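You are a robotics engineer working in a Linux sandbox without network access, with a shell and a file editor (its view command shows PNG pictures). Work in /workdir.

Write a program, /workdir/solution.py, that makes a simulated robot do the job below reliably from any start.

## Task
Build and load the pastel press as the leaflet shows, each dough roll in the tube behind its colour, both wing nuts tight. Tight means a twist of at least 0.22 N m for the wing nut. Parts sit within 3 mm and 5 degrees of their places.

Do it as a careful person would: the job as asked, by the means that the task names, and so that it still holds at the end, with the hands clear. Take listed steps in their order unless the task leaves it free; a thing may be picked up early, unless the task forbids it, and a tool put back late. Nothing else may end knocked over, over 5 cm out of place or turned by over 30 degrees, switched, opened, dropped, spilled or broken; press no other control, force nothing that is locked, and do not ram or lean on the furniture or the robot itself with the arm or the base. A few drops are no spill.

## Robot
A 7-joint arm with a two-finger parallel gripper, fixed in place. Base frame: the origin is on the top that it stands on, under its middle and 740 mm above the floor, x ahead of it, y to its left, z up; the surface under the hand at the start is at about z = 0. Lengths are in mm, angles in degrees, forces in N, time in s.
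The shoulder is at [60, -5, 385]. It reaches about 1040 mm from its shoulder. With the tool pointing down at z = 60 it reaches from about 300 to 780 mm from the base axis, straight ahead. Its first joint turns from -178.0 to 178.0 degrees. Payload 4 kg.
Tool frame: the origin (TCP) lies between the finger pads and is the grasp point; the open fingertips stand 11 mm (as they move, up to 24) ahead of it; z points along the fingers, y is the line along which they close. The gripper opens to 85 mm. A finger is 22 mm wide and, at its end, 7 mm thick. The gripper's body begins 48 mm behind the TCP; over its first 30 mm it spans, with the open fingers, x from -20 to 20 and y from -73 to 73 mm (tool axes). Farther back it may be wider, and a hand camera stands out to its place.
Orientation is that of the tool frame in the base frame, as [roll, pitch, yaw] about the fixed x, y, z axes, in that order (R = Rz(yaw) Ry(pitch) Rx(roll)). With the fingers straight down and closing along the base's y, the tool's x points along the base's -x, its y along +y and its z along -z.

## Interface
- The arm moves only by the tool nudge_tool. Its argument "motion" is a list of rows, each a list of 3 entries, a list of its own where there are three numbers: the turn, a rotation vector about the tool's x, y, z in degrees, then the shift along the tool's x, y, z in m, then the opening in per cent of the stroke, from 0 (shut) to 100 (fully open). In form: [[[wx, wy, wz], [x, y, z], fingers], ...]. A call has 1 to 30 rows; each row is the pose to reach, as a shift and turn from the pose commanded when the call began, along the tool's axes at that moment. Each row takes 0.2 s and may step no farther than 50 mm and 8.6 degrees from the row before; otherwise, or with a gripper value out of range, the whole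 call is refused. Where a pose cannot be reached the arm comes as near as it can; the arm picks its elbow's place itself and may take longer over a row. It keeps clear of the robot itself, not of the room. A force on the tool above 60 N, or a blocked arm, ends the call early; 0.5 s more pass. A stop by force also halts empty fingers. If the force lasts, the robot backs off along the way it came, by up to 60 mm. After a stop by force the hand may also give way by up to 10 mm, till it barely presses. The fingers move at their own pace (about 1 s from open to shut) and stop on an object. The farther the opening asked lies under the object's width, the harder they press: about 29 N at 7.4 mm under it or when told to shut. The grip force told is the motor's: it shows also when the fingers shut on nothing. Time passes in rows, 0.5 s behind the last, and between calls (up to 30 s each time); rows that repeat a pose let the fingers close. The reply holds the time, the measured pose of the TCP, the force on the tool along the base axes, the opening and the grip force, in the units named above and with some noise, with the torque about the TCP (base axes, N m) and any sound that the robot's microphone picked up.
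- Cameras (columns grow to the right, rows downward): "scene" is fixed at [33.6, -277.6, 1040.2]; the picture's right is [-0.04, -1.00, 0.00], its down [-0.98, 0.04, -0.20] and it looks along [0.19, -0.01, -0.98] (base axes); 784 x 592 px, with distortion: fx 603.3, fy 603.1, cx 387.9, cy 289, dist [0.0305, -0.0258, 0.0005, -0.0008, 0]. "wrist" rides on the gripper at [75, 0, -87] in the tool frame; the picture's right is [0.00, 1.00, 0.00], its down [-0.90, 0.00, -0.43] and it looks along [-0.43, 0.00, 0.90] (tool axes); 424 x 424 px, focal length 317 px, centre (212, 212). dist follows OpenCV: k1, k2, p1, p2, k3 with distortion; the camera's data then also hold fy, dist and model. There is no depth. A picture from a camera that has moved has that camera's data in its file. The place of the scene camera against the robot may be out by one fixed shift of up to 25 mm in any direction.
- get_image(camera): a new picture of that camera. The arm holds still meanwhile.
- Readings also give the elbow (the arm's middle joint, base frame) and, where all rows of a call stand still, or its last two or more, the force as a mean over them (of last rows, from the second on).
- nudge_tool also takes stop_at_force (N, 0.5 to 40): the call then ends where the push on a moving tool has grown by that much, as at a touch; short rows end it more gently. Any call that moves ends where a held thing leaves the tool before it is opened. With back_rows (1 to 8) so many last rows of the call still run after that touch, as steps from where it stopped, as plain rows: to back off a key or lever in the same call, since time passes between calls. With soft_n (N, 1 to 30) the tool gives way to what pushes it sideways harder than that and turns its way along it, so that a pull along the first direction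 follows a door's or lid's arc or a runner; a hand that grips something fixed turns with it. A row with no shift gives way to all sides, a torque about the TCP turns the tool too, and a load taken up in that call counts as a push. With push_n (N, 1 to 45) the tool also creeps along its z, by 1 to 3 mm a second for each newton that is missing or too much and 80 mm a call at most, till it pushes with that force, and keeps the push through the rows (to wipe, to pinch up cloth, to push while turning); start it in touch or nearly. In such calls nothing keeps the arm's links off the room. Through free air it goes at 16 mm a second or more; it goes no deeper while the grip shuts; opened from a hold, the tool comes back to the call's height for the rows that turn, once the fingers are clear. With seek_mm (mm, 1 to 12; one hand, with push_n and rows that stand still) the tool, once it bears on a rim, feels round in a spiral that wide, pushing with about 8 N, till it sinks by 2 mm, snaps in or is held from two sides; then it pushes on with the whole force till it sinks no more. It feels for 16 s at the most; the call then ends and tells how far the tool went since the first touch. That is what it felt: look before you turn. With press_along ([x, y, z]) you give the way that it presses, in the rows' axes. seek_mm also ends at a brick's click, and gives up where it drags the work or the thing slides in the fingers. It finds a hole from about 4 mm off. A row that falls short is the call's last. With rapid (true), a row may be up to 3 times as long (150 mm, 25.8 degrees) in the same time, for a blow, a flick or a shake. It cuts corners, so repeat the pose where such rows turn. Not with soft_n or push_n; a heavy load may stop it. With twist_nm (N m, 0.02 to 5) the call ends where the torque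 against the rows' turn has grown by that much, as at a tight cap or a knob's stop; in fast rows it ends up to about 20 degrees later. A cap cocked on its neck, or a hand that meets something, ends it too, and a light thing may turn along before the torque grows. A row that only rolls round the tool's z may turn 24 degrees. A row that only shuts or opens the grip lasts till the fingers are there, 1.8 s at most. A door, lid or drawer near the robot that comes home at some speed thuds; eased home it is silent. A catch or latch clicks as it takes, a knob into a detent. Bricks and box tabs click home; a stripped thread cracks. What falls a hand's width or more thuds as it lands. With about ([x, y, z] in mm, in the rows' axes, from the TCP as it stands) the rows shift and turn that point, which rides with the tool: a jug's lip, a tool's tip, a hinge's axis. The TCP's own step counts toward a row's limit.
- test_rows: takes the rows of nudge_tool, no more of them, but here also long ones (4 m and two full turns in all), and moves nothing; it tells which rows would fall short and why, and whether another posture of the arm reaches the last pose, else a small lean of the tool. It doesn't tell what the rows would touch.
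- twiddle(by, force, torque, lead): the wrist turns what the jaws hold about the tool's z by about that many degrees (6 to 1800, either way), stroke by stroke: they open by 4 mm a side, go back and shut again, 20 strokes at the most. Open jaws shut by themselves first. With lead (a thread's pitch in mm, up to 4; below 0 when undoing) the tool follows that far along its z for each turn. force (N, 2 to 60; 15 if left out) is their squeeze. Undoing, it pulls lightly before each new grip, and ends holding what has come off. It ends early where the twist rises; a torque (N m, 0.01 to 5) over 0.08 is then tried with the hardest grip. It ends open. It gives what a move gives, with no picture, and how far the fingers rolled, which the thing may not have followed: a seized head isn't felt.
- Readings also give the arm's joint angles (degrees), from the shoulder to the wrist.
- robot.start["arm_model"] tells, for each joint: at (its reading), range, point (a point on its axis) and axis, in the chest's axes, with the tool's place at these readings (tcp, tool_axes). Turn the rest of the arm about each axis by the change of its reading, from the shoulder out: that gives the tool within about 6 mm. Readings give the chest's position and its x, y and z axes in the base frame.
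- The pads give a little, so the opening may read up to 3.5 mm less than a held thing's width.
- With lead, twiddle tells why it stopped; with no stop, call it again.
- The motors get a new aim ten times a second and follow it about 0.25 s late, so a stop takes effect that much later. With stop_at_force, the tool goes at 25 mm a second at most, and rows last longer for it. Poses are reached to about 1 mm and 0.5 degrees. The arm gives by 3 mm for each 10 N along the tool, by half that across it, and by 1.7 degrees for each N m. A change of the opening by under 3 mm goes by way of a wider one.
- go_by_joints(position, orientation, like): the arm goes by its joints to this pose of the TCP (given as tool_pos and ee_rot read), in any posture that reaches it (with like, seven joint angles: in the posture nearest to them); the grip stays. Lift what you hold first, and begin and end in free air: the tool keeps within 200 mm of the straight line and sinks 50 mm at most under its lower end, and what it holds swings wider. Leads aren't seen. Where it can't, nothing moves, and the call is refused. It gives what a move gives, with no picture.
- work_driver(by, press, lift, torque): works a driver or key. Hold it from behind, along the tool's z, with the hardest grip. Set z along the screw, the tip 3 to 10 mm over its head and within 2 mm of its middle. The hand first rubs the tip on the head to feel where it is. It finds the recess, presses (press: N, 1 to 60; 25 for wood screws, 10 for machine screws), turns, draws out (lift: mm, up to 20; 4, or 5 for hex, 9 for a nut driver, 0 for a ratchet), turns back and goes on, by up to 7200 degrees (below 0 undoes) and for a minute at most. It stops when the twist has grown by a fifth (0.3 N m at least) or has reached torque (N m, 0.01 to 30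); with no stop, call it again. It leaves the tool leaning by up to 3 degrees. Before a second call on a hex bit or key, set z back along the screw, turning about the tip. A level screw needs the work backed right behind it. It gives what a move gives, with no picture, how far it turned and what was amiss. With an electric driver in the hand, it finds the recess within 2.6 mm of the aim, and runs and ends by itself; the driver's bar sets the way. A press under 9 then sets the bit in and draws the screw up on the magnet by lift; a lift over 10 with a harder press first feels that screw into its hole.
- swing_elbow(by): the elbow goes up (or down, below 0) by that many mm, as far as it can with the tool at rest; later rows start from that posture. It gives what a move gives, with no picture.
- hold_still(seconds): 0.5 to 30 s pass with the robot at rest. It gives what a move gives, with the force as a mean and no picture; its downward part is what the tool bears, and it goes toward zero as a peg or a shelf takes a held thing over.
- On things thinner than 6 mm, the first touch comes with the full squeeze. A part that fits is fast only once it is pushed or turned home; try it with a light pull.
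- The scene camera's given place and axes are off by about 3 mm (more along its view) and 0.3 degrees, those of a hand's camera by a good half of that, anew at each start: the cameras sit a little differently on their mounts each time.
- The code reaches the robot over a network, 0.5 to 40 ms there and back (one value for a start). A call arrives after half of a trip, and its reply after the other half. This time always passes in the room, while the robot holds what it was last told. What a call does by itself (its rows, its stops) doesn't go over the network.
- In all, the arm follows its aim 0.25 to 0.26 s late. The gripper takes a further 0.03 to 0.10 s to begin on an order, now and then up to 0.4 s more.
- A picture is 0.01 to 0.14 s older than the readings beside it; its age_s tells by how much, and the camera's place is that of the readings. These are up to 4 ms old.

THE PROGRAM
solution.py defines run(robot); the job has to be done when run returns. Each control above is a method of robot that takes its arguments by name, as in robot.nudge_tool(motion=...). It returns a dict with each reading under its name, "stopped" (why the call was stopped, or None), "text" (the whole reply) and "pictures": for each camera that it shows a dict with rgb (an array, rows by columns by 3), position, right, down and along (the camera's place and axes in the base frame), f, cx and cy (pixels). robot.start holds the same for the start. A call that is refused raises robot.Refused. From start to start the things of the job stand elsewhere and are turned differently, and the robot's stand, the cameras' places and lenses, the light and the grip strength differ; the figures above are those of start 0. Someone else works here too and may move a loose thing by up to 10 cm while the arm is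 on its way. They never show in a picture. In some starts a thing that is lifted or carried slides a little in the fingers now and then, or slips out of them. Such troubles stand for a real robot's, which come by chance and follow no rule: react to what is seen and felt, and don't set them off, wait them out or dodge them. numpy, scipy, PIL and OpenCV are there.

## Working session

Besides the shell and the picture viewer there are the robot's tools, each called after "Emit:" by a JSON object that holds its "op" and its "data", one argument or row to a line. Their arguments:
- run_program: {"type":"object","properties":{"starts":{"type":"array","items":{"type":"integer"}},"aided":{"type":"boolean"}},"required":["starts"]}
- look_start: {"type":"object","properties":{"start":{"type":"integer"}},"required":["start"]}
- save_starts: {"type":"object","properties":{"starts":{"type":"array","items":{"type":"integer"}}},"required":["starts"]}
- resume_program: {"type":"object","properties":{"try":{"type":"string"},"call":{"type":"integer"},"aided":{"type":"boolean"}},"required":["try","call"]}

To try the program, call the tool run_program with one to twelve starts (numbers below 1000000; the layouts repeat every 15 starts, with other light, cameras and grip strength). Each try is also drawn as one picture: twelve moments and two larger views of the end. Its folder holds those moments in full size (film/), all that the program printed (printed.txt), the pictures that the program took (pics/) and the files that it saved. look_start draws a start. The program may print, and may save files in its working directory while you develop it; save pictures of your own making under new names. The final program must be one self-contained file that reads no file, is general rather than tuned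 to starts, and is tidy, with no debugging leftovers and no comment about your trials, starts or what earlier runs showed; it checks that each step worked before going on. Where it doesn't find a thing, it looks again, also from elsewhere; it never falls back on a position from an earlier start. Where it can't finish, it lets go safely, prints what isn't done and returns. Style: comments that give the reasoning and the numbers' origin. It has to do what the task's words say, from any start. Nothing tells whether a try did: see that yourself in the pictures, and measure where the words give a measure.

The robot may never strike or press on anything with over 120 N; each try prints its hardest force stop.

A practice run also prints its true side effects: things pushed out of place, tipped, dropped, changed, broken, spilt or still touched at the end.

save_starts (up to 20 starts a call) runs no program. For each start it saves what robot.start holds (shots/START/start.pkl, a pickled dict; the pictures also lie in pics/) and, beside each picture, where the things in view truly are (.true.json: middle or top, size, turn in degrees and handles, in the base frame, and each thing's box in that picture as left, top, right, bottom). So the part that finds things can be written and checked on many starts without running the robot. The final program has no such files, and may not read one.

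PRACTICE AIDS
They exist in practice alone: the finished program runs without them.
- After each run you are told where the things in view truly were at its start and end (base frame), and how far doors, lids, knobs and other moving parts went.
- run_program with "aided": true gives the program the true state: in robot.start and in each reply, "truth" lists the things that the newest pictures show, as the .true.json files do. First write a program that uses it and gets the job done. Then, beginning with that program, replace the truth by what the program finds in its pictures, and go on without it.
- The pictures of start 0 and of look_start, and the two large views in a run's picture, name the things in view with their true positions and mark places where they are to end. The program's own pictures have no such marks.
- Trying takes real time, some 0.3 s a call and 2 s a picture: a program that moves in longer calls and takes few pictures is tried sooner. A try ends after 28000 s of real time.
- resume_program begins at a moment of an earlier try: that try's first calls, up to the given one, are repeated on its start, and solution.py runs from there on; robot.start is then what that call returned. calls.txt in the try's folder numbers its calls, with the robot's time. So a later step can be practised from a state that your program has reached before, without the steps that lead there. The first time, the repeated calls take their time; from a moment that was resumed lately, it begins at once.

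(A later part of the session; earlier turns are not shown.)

```bash
cd /workdir; cat src/80_handling.py src/90_job.py
```

```text
# ---------------------------------------------------------------------------
# Handling: taking a part up, and leaving it on the table or in the press.
# ---------------------------------------------------------------------------

# Where a part is aimed at each attempt, in mm from its seat: a hole takes it from about 1.3 mm off.
# The first number is along the camera's view, where the measures are least sure.
ATTEMPTS = ((0, 0), (0, 0), (1.2, 0), (-1.2, 0), (0, 1.2), (0, -1.2))
SEATED = 2.2            # by touch a part's height is known this well; the lowest rim is 4 mm high


class Handler:
    def __init__(self, scout, planner):
        self.scout, self.planner, self.finder = scout, planner, scout.finder
        self.hand, self.arm, self.room = scout.hand, scout.arm, scout.room

    def pick(self, thing, grip):
        """Takes the thing up. False if a last look shows it elsewhere, so that the grip has to be chosen anew."""
        arm, hand, face = self.arm, self.hand, grip.face
        thing.T = grip.T
        hover = grip.T @ grip.G @ shift(0, 0, -HOVER)
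        arm.set_fingers(grip.opening)
        hand.travel(hover)
        view = hand.picture()
        score = self.finder.refine([view], thing, (7, 5, 3, 2, 1.5, 1.5))
        note('hover', thing, score, np.r_[difference(grip.T, thing.T)], truly(thing))  #dev
        show('hover', view, [thing])  #dev
        # A white or grey plank is easily taken for a strip of a leaflet.
        is_doubtful = score < (PLAIN if thing.model in (SLAB, BAR) else SURE)
        if is_doubtful:
            thing.T = grip.T
            self.scout.confirm(thing)
        tool = thing.T @ grip.G
        if apart(tool, grip.T @ grip.G) > 2.5:
            return False
        if is_doubtful:
            hand.travel(hover)
        self.planner.failed.append(tool)        # till it has worked
        hand.go(tool @ shift(0, 0, -45))
        if not (hand.feel(tool @ shift(0, 0, -4), 5, 5) and hand.feel(tool, 5, 2)):
            raise Trouble(f"the hand met something on its way to the {thing}")
        # Closing centres the part between the pads and turns it flat against them; other misses stay.
        (x, _, z), (_, tilt, _) = difference(tool, arm.T)
        arm.set_fingers(face.width - face.squeeze)
        note('closed', arm.opening, arm.force, np.r_[difference(tool, arm.T)])  #dev
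        hand.held, hand.grip, hand.face = thing, grip.G @ shift(x, 0, z) @ turn(Y, tilt), face
        hand.bumped = False
        is_gripped = hand.holding() and arm.opening < face.width + 3
        # Taken by another than its first face, a part is all but hidden, and it is only going to be set down.
        if not (is_gripped and (hand.see_grip(hand.picture(), lifted=False) or face is not FACES[thing.model][0])):
            hand.let_go()
            raise Trouble(f"the fingers didn't close right on the {thing}")
        # The heaviest part weighs 8 N.
        if not hand.feel(shift(0, 0, LIFT) @ arm.aim, 25, 5):
            hand.let_go()
            raise Trouble(f"the {thing} is caught on something")
        note('lifted', arm.opening, arm.force, arm.torque)  #dev
        self.planner.failed.pop()
        return True

    def set_down(self, stop, twin):
        """Leaves the held part at a stop on the table, by touch."""
        hand, thing = self.hand, self.hand.held
        hand.travel(stop.raised(LIFT) @ stop.T @ twin @ hand.grip)
        hand.see_grip(hand.picture())
        home = stop.T @ twin @ hand.grip
        if hand.feel(stop.raised(8) @ home, 2.5, 3):
            hand.feel(stop.raised(-6) @ home, 2.5, 1)
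        note('set down', np.r_[difference(home, self.arm.T)], self.arm.force)  #dev
        thing.T, thing.is_propped = stop.T, False
        hand.let_go()

    def move(self, thing, grip, stop):
        """Takes a thing to a stop on the table, unless a last look shows it elsewhere."""
        twin = self.planner.best_place(thing, grip.face, grip.G, stop)[1]
        if self.pick(thing, grip):
            self.set_down(stop, twin)
            if grip.face in WING_TIPS:
                self.scout.inspect(thing, [])   # a nut rocks or rolls once it is let go

    def put_aside(self):
        """Sets the held part down wherever and however that is easiest."""
        hand, thing = self.hand, self.hand.held
        self.planner.memory, best = {}, (np.inf, None, None)
        for stance in STANCES[thing.model]:
            for stop in islice(self.planner.spots(thing, *stance), 12):
                stop.drop = 4       # in case it has slid up between the fingers
                cost, twin = self.planner.best_place(thing, hand.face, hand.grip, stop, best[0])
                if twin is not None:
                    best = cost, stop, twin
        if best[1] is None:
            raise Trouble(f"there is no place to set the {thing} down")
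        self.set_down(*best[1:])

    def vantage(self, over):
        """The pose near that one from which the camera sees most of the press past the held part."""
        hand, base = self.hand, self.room.press[0]
        ahead, aside = unit(over[:3, 0] * (1, 1, 0)), unit(over[:3, 1] * (1, 1, 0))
        steps = [(x, y) for x in (0, 30) for y in (-55, 55)] if hand.held.model.is_long else []
        load, best = hand.load(), (-1, over)
        for T in [over] + [pose(x * ahead + y * aside + 15 * Z) @ over for x, y in steps]:
            if self.room.free([T], load, 10):
                camera = hand.camera(T)
                points = apply(base.T, BASE.contour(apply(inverse(base.T), camera.eye))[0])
                seen = camera.sees(points, self.room.solids(hand.held)).sum()
                best = max(best, (seen, T), key=lambda entry: entry[0])
        return best[1]

    def aim(self, seat, twin):
        """Measures the held part and its seat in one picture, so that the camera's errors cancel."""
        hand, holder, thing = self.hand, seat.holder, self.hand.held
        before = hand.grip
        for is_last in (False, True):
            hand.travel(self.vantage(seat.raised(seat.entry + LIFT) @ seat.T @ twin @ hand.grip))
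            view = hand.picture()
            if not hand.see_grip(view):
                raise Trouble(f"the {thing} doesn't lie right in the fingers")
            if self.scout.see_press(view) or is_last:
                break
            self.scout.measure_press()
        if holder.model is not BASE:
            # The block has half a millimetre of play on the studs, and a tube as much in the block.
            T = fit([view], holder.model, holder.T, (0.8, 0.8, 0.05, 0.03, 0.03, 0.3),
                    self.room.solids(holder, thing), (3, 2, 1.5, 1.5))
            note('holder', np.r_[difference(holder.T, T)])  #dev
            holder.T = T
        show('aim', view, self.room.press)  #dev
        tool = seat.T @ twin @ hand.grip
        if apart(before, hand.grip) > 3 and self.planner.place_cost(thing, hand.face, tool, hand.grip, seat) == np.inf:
            raise Trouble(f"the {thing} has turned in the fingers")

    def height(self, seat, home):
        """How far the held part is over its seat, if it is seated with the tool at home."""
        return (self.arm.T - home)[:3, 3] @ seat.holder.T[:3, 2]

    def descend(self, seat, home, stages):
        """Goes down by stages (height, force, mm a row); False if the part met something."""
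        return all(self.hand.feel(seat.raised(height) @ home, force, step)
                   for height, force, step in stages if height < self.height(seat, home) - 0.5)

    def lower(self, seat, home):
        """Lets the held part down into its seat by touch and leaves it there; False if it is stopped short."""
        arm, thing, up = self.arm, self.hand.held, seat.holder.T[:3, 2]
        # Slowly past the rim, faster along the way in, and slowly to the floor.
        stages = [(seat.entry + 3, 4, 3), (seat.entry - 4, 3, 0.6), (max(seat.drop, 4), 5, 3), (seat.drop or -6, 4, 1)]
        self.hand.go(seat.raised(seat.entry + 15) @ home)
        untouched = self.descend(seat, home, stages)
        # A roll is too soft to be rubbed round a rim.
        if not untouched and self.height(seat, home) > seat.drop + SEATED and thing.model is not ROLL:
            note('blocked', self.height(seat, home), arm.force)  #dev
            arm.yield_to([(0 * Z, 0 * Z)] * 3, push_n=8, seek_mm=3, press_along=list(-up @ arm.T[:3, :3]))
            self.hand.mind_the_part()
            height = self.height(seat, home)
            note('seek', height, arm.stopped, np.r_[difference(seat.raised(height) @ home, arm.T)])  #dev
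            if SEATED < height < seat.entry - 2:
                home = pose(arm.T[:3, 3] - height * up, home[:3, :3])
                untouched = self.descend(seat, home, stages)
        note('down', self.height(seat, home), untouched, arm.force, np.r_[difference(home, arm.T)][:2])  #dev
        if self.height(seat, home) < seat.drop + SEATED and (seat.drop or not untouched):
            self.room.forget(thing)
            self.hand.let_go()
            return True
        self.hand.go(seat.raised(seat.entry + LIFT - self.height(seat, home)) @ arm.aim, 6)
        if untouched:
            self.room.forget(seat.floor)
            raise Trouble(f"there is nothing under the {thing}")
        return False

    def insert(self, seat, twin, enter):
        """Brings the held part into its seat by the motion enter, measuring anew after each miss."""
        hand, thing = self.hand, self.hand.held
        for attempt, (x, y) in enumerate(ATTEMPTS):
            if attempt == 2:
                self.scout.measure_press()
            self.aim(seat, twin)
            home = seat.T @ twin @ hand.grip
            if enter(seat, pose(apply(turn(Z, heading(home[:3, 1]) + 90), (x, y, 0))) @ home):
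                return
            hand.bumped = True
        raise Trouble(f"the {thing} doesn't go in")


# ---------------------------------------------------------------------------
# The job: the leaflet's steps, and setting things right after a mishap.
# ---------------------------------------------------------------------------

MISHAPS_IN_A_ROW, MISHAPS_IN_ALL = 12, 40


class Job:
    def __init__(self, robot):
        self.arm = Arm(robot)
        self.room = Room(self.arm.kinematics)
        self.hand = Hand(self.arm, self.room)
        self.scout = Scout(self.hand)
        self.planner = Planner(self.arm, self.room)
        self.handler = Handler(self.scout, self.planner)
        self.slider = Slider(self.handler)
        self.screwer = Screwer(self.handler)
        self.steps = []         # the seats of each of the leaflet's steps
        self.tight = False
        _S['job'] = self  #dev

    def read_the_leaflet(self):
        """Finds everything and lays out the steps; the base's chips tell where each roll goes."""
        colours = self.scout.read_chips(self.scout.survey())
        base = self.room.press[0]
        slab = Seat(base, shift(0, 0, PLATE_TOP), SLAB, entry=4)
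        block = Seat(base, shift(0, 0, SLAB_TOP), BLOCK, entry=STUD_TOP - SLAB_TOP)
        tubes = [Seat(block.part, shift(x, 0, 0), TUBE, entry=BLOCK_TOP - SLAB_TOP) for x in BORES]
        # The fingers can't follow a roll into its tube, so it slides the last 39 mm by itself.
        rolls = [Seat(tube.part, np.eye(4), ROLL, entry=TUBE_TOP - SLAB_TOP, drop=39, colour=colour)
                 for tube, colour in zip(tubes, colours)]
        rams = [Seat(roll.holder, shift(0, 0, ROLL_TOP - SLAB_TOP), RAM, entry=TUBE_TOP - ROLL_TOP, floor=roll.part)
                for roll in rolls]
        bar = Seat(base, shift(0, 0, RAM_TOP), BAR, entry=STUD_TOP - RAM_TOP)
        nuts = [Seat(base, shift(x, 0, STUD_TOP - CAUGHT), NUT, entry=CAUGHT) for x in STUDS]
        self.steps = [[slab], [block], tubes, rolls, rams, [bar], nuts]

    def pending(self):
        """The empty seats of the first step that isn't done."""
        empty = ([seat for seat in step if seat.part not in self.room.press] for step in self.steps)
        return next(filter(None, empty), [])

    def choose(self):
        """The handiest part that is due, or one that is in its way; its grip; and its seat or a stop."""
        pairs = []
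        for thing in self.room.loose():
            seats = [s for s in self.pending() if (s.part.model, s.part.colour) == (thing.model, thing.colour)]
            if seats and thing.model is NUT:
                self.screwer.face(seats[0])
            pairs += [(thing, seat) for seat in seats[:1]]
        if not pairs:
            raise Trouble(f"no {self.pending()[0].part} is to be found")
        self.planner.memory = {}
        for thing, seat in sorted(pairs, key=lambda pair: self.planner.plan(*pair)[0]):
            _, grip, stop = self.planner.choose(thing, seat)
            note('--', thing, _, stop is seat, grip and grip.G[:3, 2:].T)  #dev
            if grip:
                return thing, grip, stop
        move = self.planner.neighbour(thing, seat)
        note('-- neighbour', move and move[0])  #dev
        if move:
            return move
        snap('nogrip', thing.T)  #dev
        if not self.scout.inspect(thing, []):
            self.scout.doubt(thing)
            raise Trouble(f"the {thing} isn't where it was")
        _, grip, stop = self.planner.choose(thing, seat)
        if grip:
            return thing, grip, stop
        self.slider.push_out(thing)
        raise Trouble(f"the {thing} can't be gripped where it is")

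    def put_one_in(self):
        """Puts a part into one of the pending seats, changing the grip on the way if need be."""
        handler = self.handler
        for _ in range(12):
            thing, grip, seat = self.choose()
            if seat.part is None:
                handler.move(thing, grip, seat)
                continue
            twin = self.planner.best_place(thing, grip.face, grip.G, seat)[1]
            if not handler.pick(thing, grip):
                continue
            handler.insert(seat, twin, self.screwer.thread if thing.model is NUT else handler.lower)
            # A nut has shown by the pull that it is on; a doubtful view of another part is followed by two more.
            if not (self.take_over(seat, 0 if thing.model is NUT else 1) or self.take_over(seat, 2)):
                raise Trouble(f"the {thing} doesn't sit in its place")
            return
        raise Trouble(f"no good grip is to be had on the {thing}")

    def take_over(self, seat, checks):
        """Counts the seat's part as in the press if it is found there, checked that many times."""
        part = seat.part
        part.T = seat.T
        if part.model is NUT:
            is_seated = not checks or self.screwer.feels(part)
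        else:
            is_seated = self.scout.shows_roll(part) if part.model is ROLL else self.scout.shows_seated(part, checks)
        if is_seated:
            self.room.add(part)
            self.room.press.append(part)
        return is_seated

    def go_on(self):
        """Does the next thing that is due."""
        if not self.steps:
            return self.read_the_leaflet()
        self.slider.make_room()
        if self.pending():
            return self.put_one_in()
        self.screwer.tighten(*(seat.part for seat in self.steps[-1]))
        self.tight = True

    def free_the_hand(self):
        """Sets down what the hand still holds, and takes it out from among the parts."""
        arm, hand = self.arm, self.hand
        if hand.holding():
            self.handler.put_aside()
        elif hand.held:
            self.room.forget(hand.held)
            hand.held = None
        if hand.load().lowest(arm.T) < SAFE_LEVEL:
            arm.line(arm.aim @ shift(0, 0, -45), 12)

    def recover(self):
        """After a mishap nothing is taken on trust: the table is looked over again."""
        near = self.arm.T[:3, 3]
        self.free_the_hand()
        if self.steps:
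            # A part that slipped out over its seat may have fallen into it.
            for seat in self.pending():
                if (seat.part.model, seat.part.colour) in self.scout.missing():
                    self.take_over(seat, 2)
            self.scout.review(near)

    def do(self):
        """Works through the steps; gives up only when mishaps keep coming."""
        in_a_row = in_all = 0
        while not self.tight and in_a_row <= MISHAPS_IN_A_ROW and in_all <= MISHAPS_IN_ALL:
            try:
                if in_a_row:
                    self.recover()
                snap('step', None)  #dev
                self.go_on()
                in_a_row = 0
            # A ValueError is a fit that an odd picture has left with nothing to work on.
            except (Trouble, ValueError) as trouble:
                note('TROUBLE', trouble, '' if isinstance(trouble, Trouble) else _tb.format_exc())  #dev
                print(f"Mishap: {trouble}.")
                in_a_row, in_all = in_a_row + 1, in_all + 1

    def stand_clear(self):
        """Leaves nothing in the hand, and the hand over everything."""
        try:
            self.free_the_hand()
        except Trouble:
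            # With no free place to be reached, the part is let down where it is.
            self.arm.line(shift(0, 0, -self.hand.load().lowest(self.arm.T)) @ self.arm.aim, 4, stop_at_force=4)
            self.arm.set_fingers(self.arm.opening + 9)
            self.hand.held = None
        self.hand.rise(SAFE_LEVEL + 40)

    def undone(self):
        parts = [str(seat.part) for step in self.steps for seat in step if seat.part not in self.room.press]
        return ", ".join((parts if self.steps else ["all parts"]) + ["tightening the wing nuts"] * (not self.tight))


def run(robot):
    job = Job(robot)
    try:
        job.do()
    finally:
        job.stand_clear()
        print(f"Not done: {job.undone()}." if job.undone() else "The press is built and loaded, both wing nuts tight.")
```

```bash
cd /workdir; cat src/85_nuts.py src/65_hand.py
```

```text
# ---------------------------------------------------------------------------
# The wing nuts: started by the hub, then turned by the wings.
# ---------------------------------------------------------------------------

CAUGHT = 4.5            # how far a nut is on its stud after the first turn, as counted by the turns that are left
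SNUG = 0.12             # N m: four times the scatter of the readings, so a sure sign of the bar
TIGHT = 0.38            # N m: what is asked, and five times that scatter on top
ROUND_WINGS = 58.0      # an opening at which the fingers pass the wings' tips, 48 mm apart
ROUND_HUB = 28.0        # one at which they stand clear of the hub, and their edges drive the wings
LEAD = 46.0             # how far the wings are then ahead of the line between the pads


class Screwer:
    def __init__(self, handler):
        self.handler, self.scout = handler, handler.scout
        self.hand, self.arm, self.room = handler.hand, handler.arm, handler.room
        self.rolled = 0.0       # from the pose in which the last joint is in the middle of its range

    def face(self, seat):
        """Turns a nut's seat so that the hand can go half a turn either way from it."""
        upright = turn(Y, 180)
        seat.offset = inverse(seat.holder.T) @ self.room.kinematics.centred(seat.T @ upright) @ upright

    def roll_to(self, angle):
        calls = int(abs(angle - self.rolled) / 180 + 0.99)
        for left in range(calls, 0, -1):
            self.rolled += self.arm.roll((angle - self.rolled) / left, 22)

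    def thread(self, seat, home):
        """Turns the held nut onto its stud and leaves it there; False if the thread doesn't take it."""
        arm, hand, handler = self.arm, self.hand, self.handler
        # A good turn passes the thread's start wherever that is. It begins half a turn back.
        hand.go(seat.raised(seat.entry + 20) @ home)
        self.rolled = 0
        self.roll_to(-195)
        home = seat.T @ turn(Z, -self.rolled) @ inverse(seat.T) @ home
        hand.go(seat.raised(seat.entry + 15) @ home)
        if not handler.descend(seat, home, [(seat.entry + 3, 3, 3), (-4, 3, 1)]):
            note('on stud', handler.height(seat, home), arm.force, arm.joints[[2, 6]])  #dev
            for _ in range(3):
                self.rolled += arm.roll(128, 13, push_n=4, twist_nm=SNUG + 0.03)
                note('threading', self.rolled, handler.height(seat, home), arm.force, arm.torque, arm.joints[[2, 6]], arm.stopped and arm.stopped[:40])  #dev
                hand.mind_the_part()
                if arm.stopped:
                    self.roll_to(-195)      # it runs hard, so it sits askew and is undone again
                    break
            # Pushing has left the arm's order 1.5 mm too deep; that is taken back first.
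            arm.yield_to([(0 * Z, -1.5 * Z)] * 3)
        # A light pull tells whether the thread holds it.
        is_held = not hand.feel(arm.aim @ shift(0, 0, -9), 5, 0.6)
        note('pulled', is_held, handler.height(seat, home))  #dev
        if is_held:
            seat.offset = seat.offset @ turn(Z, -self.rolled)
            self.room.forget(hand.held)
            hand.let_go()
        else:
            hand.go(seat.raised(seat.entry + LIFT - handler.height(seat, home)) @ arm.aim, 6)
        self.roll_to(0)
        return is_held

    def come_round(self, nut):
        """Brings the open fingers down round a nut. Gives the tool's pose in the base's frame."""
        hand, base = self.hand, self.room.press[0]
        # The fingertips stay 6 mm over the bar, and so beside the wings all the way down.
        x, y, _ = apply(inverse(base.T), nut.T[:3, 3])
        place = base.T @ shift(x, y, BAR_TOP + 6 + fingertip(NUT.size[0])) @ turn(Y, 180)
        place = inverse(base.T) @ self.room.kinematics.centred(place)
        self.arm.set_fingers(ROUND_WINGS)
        hand.travel(base.T @ place @ shift(0, 0, -HOVER))
        if not self.scout.see_press(hand.picture()):
            self.scout.measure_press()
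            hand.travel(base.T @ place @ shift(0, 0, -HOVER))
        if not hand.feel(base.T @ place, 5, 5):
            raise Trouble("the hand met something on its way to a wing nut")
        self.rolled = 0
        return place

    def leave(self, place):
        self.arm.set_fingers(ROUND_WINGS)
        self.roll_to(0)
        self.hand.go(self.room.press[0].T @ place @ shift(0, 0, -45))

    def feels(self, nut):
        """Whether the fingers find a nut on that stud; steel on steel is hard to see."""
        place = self.come_round(nut)
        self.arm.set_fingers(13)
        is_there = self.arm.opening > 17
        self.leave(place)
        return is_there

    def take_wings(self, nut, place, behind):
        """Shuts the fingers that many degrees behind the wings' tips, with half a turn of the wrist left."""
        base = self.room.press[0]
        # The pads close along the tool's y.
        wings = heading((inverse(base.T @ place) @ nut.T)[:3, 0]) - 90
        self.arm.set_fingers(ROUND_WINGS)
        self.roll_to((wings - behind) % 180 - 180)
        self.hand.go(base.T @ place @ turn(Z, self.rolled))
        self.arm.set_fingers(ROUND_HUB)

    def is_on_tips(self):
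        return self.arm.opening > 40

    def count(self, nut, place, turned):
        """Notes a turn of the hand, and so of the nut."""
        self.rolled += turned
        wings = heading((place @ turn(Z, self.rolled + 90 + (0 if self.is_on_tips() else LEAD)))[:3, 0])
        height = BAR_TOP + PITCH * (self.to_go(nut) - turned) / 360
        nut.T = self.room.press[0].T @ flat_pose(*place[:2, 3], height, wings)

    def to_go(self, nut):
        """How many degrees the nut has to turn till it meets the bar."""
        return 360 * (apply(inverse(self.room.press[0].T), nut.T[:3, 3])[2] - BAR_TOP) / PITCH

    def run_down(self, nut, short):
        """Turns a nut in strokes till it is that many degrees short of the bar, or snug."""
        if self.to_go(nut) < short + 5:
            return
        arm, base, place = self.arm, self.room.press[0], self.come_round(nut)
        for _ in range(int(self.to_go(nut) / 170) + 2):
            # Held by the tips, the nut follows without play, so that its turns can be counted.
            self.take_wings(nut, place, 0)
            closed, was_on_tips = arm.T, self.is_on_tips()
            turned = arm.roll(min(self.to_go(nut) - short, 180), 15, twist_nm=SNUG)
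            note('stroke', turned, was_on_tips, arm.opening, arm.torque[2], (arm.T - closed)[:3, 3], arm.stopped and arm.stopped[:40])  #dev
            if turned > 150 and was_on_tips and self.is_on_tips():
                # Half a turn carries the gripping tool to the stud's other side: the stud is midway.
                miss = (arm.T + closed)[:3, 3] / 2 - (base.T @ place)[:3, 3]
                self.room.move_press(pose(0.7 * miss * (1, 1, 0)) @ base.T)
            self.count(nut, place, turned)
            if self.to_go(nut) < short + 5 or arm.stopped and self.to_go(nut) < 360:
                break
        self.leave(place)

    def pull_up(self, nut, twist):
        """Turns a nut till it takes that twist.

        Pads on the tips may slip from 0.2 N m on, so here their edges drive the wings. A stop by
        torque comes late and then pulls back, so the twist is read at rest between small steps.
        """
        arm, place = self.arm, self.come_round(nut)
        reading, small_steps = 0.0, 0
        for _ in range(80):
            if self.is_on_tips() or self.rolled > 96:
                self.take_wings(nut, place, LEAD + 25)
                turned, small_steps = 0.0, 0
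            elif small_steps > 0:
                # On a seated nut a degree adds about 0.05 N m.
                turned = arm.roll(np.clip((twist - reading) / 0.05, 1, 4), 2)
            else:
                turned = arm.roll(84, 3, twist_nm=SNUG)
            self.count(nut, place, turned)
            reading = -arm.torque @ arm.T[:3, 2]
            note('fine', turned, reading, arm.opening, arm.force, self.to_go(nut), arm.stopped and arm.stopped[:40])  #dev
            if turned and reading > twist:
                break
            small_steps = 4 if turned and (arm.stopped or reading > SNUG / 2) else small_steps - 1
        self.leave(place)
        if reading <= twist:
            raise Trouble("a wing nut doesn't get tight")
        # The count may be out by a third of a turn.
        if self.to_go(nut) > 480:
            raise Trouble("a wing nut is stuck short of the bar")

    def tighten(self, first, second):
        """Brings both nuts down on the bar, then tightens them in turn.

        The bar lies on the rams, between the studs, and tips till both nuts bear on it. So the
        first waits just over it, and neither is tightened before the other is there.
        """
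        self.run_down(first, 15)
        self.run_down(second, 150)
        for nut, twist in ((second, SNUG), (first, TIGHT), (second, TIGHT), (first, TIGHT)):
            self.pull_up(nut, twist)


# ---------------------------------------------------------------------------
# The hand: moving through the room with or without a part.
# ---------------------------------------------------------------------------

class Hand:
    def __init__(self, arm, room):
        self.arm, self.room = arm, room
        self.held = None        # the thing between the fingers
        self.grip = None        # the tool's pose in that thing's frame
        self.face = None        # where the pads bear on it
        self.bumped = False     # whether it has met anything since it was gripped

    def load(self):
        return Load(self.arm.opening, self.held, self.grip)

    def holding(self):
        """Whether the part still keeps the fingers from closing as far as they were asked to."""
        return (self.held is not None and "left the tool" not in (self.arm.stopped or "")
                and self.arm.opening > self.arm.asked + 0.45 * self.face.squeeze)

    def mind_the_part(self):
        if self.held:
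            self.held.T = self.arm.T @ inverse(self.grip)
            if not self.holding():
                raise Trouble(f"the {self.held} slipped out of the fingers")

    def travel(self, T, roughly=False):
        """Goes to a pose in free air, round whatever is known to be in the way."""
        arm = self.arm
        for attempt in range(2 if roughly else 3):
            if attempt or self.drift() > 25:
                self.straighten()
            way = self.room.way(arm.aim, T, self.load(), 32 if self.held else 45)
            if way is None:
                snap('noway', T)  #dev
                raise Trouble("there is no free way")
            arrived = arm.follow(way)
            self.mind_the_part()
            if arrived:
                return
            note('travel short', arm.stopped, arm.joints)  #dev
            if arm.stopped:
                raise Trouble(f"the arm was {arm.stopped}")
        if not roughly:
            raise Trouble("the arm can't get there")

    def drift(self):
        """How far the arm's posture is from the one that the ways are planned with."""
        planned = self.room.kinematics.joints(self.arm.T)
        return 0 if planned is None else (np.abs(planned - self.arm.joints) * (0, 0, 0.55, 0, 0.55, 0, 1)).max()

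    def rise(self, level):
        """Takes the hand and its load up over that level; False if that can't be done."""
        corners = self.room.way_up(self.arm.aim, self.load(), level)
        return corners is not None and all(self.arm.line(T) for T in corners[1:])

    def straighten(self):
        """Takes the planned posture again, high up, since the tool may stray meanwhile."""
        note('straighten', self.arm.joints)  #dev
        arm = self.arm
        if self.rise(SAFE_LEVEL + 50):
            unwound = straight(arm.aim, arm.aim @ turn(Z, 0.4 * arm.joints[6]))
            if abs(arm.joints[6]) > 160 and self.room.clear(unwound, self.load(), 8):
                arm.follow(unwound)
            if self.room.kinematics.slack(arm.aim) > 0:
                try:
                    arm.by_joints(arm.aim)
                except arm.robot.Refused:
                    pass        # the present posture has to do
        self.mind_the_part()

    def feel(self, T, force, step):
        """Goes straight to T, that many mm a row; False if it met something with that force first."""
        arrived = self.arm.line(T, step, stop_at_force=force)
        self.mind_the_part()
        if not arrived and not self.arm.stopped:
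            raise Trouble("the arm can't get there")
        return arrived

    def go(self, T, step=12.0):
        """Goes straight to T, where nothing should be in the way."""
        arrived = self.arm.line(T, step)
        self.mind_the_part()
        if not arrived:
            raise Trouble(f"the arm was {self.arm.stopped}" if self.arm.stopped else "the arm can't get there")

    def let_go(self):
        """Opens the fingers just clear of the part, and draws them back along themselves."""
        self.arm.set_fingers(self.arm.opening + 9)
        self.held = None
        # After a push the arm may end some mm off, which does no harm here.
        if not self.arm.line(self.arm.T @ shift(0, 0, -45), 12) and self.arm.stopped:
            raise Trouble(f"the arm was {self.arm.stopped}")

    def camera(self, T):
        """The hand camera as it would stand with the tool at T."""
        lens, hiding = self.arm.lens, hand_in_view(T, self.arm.opening)
        if self.held:
            hiding += [s.moved(T @ inverse(self.grip)) for s in self.held.model.solids]
        return Camera(T @ MOUNT, lens.focal, lens.centre, lens.size, hiding)

    def picture(self):
        """A picture from the hand camera, in which what the hand holds counts as part of the hand."""
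        view = self.arm.picture()
        if self.held:
            self.held.T = view.tool @ inverse(self.grip)
            view.hand = view.hand + self.held.solids()
        return view

    def see_grip(self, view, lifted=True):
        """Measures how the part lies in the fingers; False if the view doesn't show it there.

        To the camera, a small part that sits lower looks much like one that sits farther back. So
        its place along the pads is taken before it is lifted, and only how far it slid down after.
        A long part may swing by its own weight, a small one only when it is bumped.
        """
        thing, tool = self.held, view.tool
        hand, view.hand = view.hand, hand_in_view(tool, self.arm.opening)
        is_long = thing.model.is_long
        # Flat pads let it swing about the line that joins them; one taken askew may turn flat against them.
        askew = 0.2 + abs(angle_between((thing.T @ self.face.frame)[:3, 2], tool[:3, 1]) - 90)
        if lifted:
            spread = (1.5 if is_long else 0.05, 0.2, 0.8, askew, 2 if is_long or self.bumped else 0.1, askew)
            down = unit(tool[2, 1] * tool[:3, 1] - Z)
            slips = [(slide * down, 0) for slide in np.arange(0, 16, 1.5)]
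            if is_long or self.bumped:
                slides = (0, 3, 6, 9) if is_long else (-2, 0, 2)
                slips += [(slide * down, swing) for slide in slides for swing in (-12, -8, -4, 4, 8, 12)]
        else:
            spread = (1.0, 0.3, 0.5 if is_long else 0.05, askew, 0.1, 1 if is_long else 0.1)
            slips = [(x * tool[:3, 0], 0) for x in (0, -1.5, 1.5)]
        pads, options = apply(tool, (0, 0, 16)), []
        hiding = [] if lifted else self.room.rack_top(thing)
        for n, (slide, swing) in enumerate(slips):
            T = moved_about(thing.T, pads, np.r_[slide, swing * tool[:3, 1]])
            T = fit([view], thing.model, T, spread, hiding, (4, 2.5, 1.5, 1.5), tool[:3, :3], pads)
            # Most often nothing has slipped, so anything else has to fit clearly better.
            options.append((support([view], thing.model, T, hiding)[0] - 0.07 * (n > 0), T))
        score, T = max(options, key=lambda option: option[0])
        note('in hand' if lifted else 'gripped', '%.2f %.2f'%(options[0][0], score), np.r_[difference(tool @ shift(0, 0, 16), T @ inverse(thing.T) @ tool @ shift(0, 0, 16))], truly(thing))  #dev
        show('hand', view, [Thing(thing.model, T)])  #dev
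        view.hand = hand
        # The pads hide all but a dozen points of a small part's edges.
        is_there = score > (0.25 if is_long else 0.14)
        if is_there:
            thing.T, self.grip = T, inverse(T) @ tool
        return is_there
```

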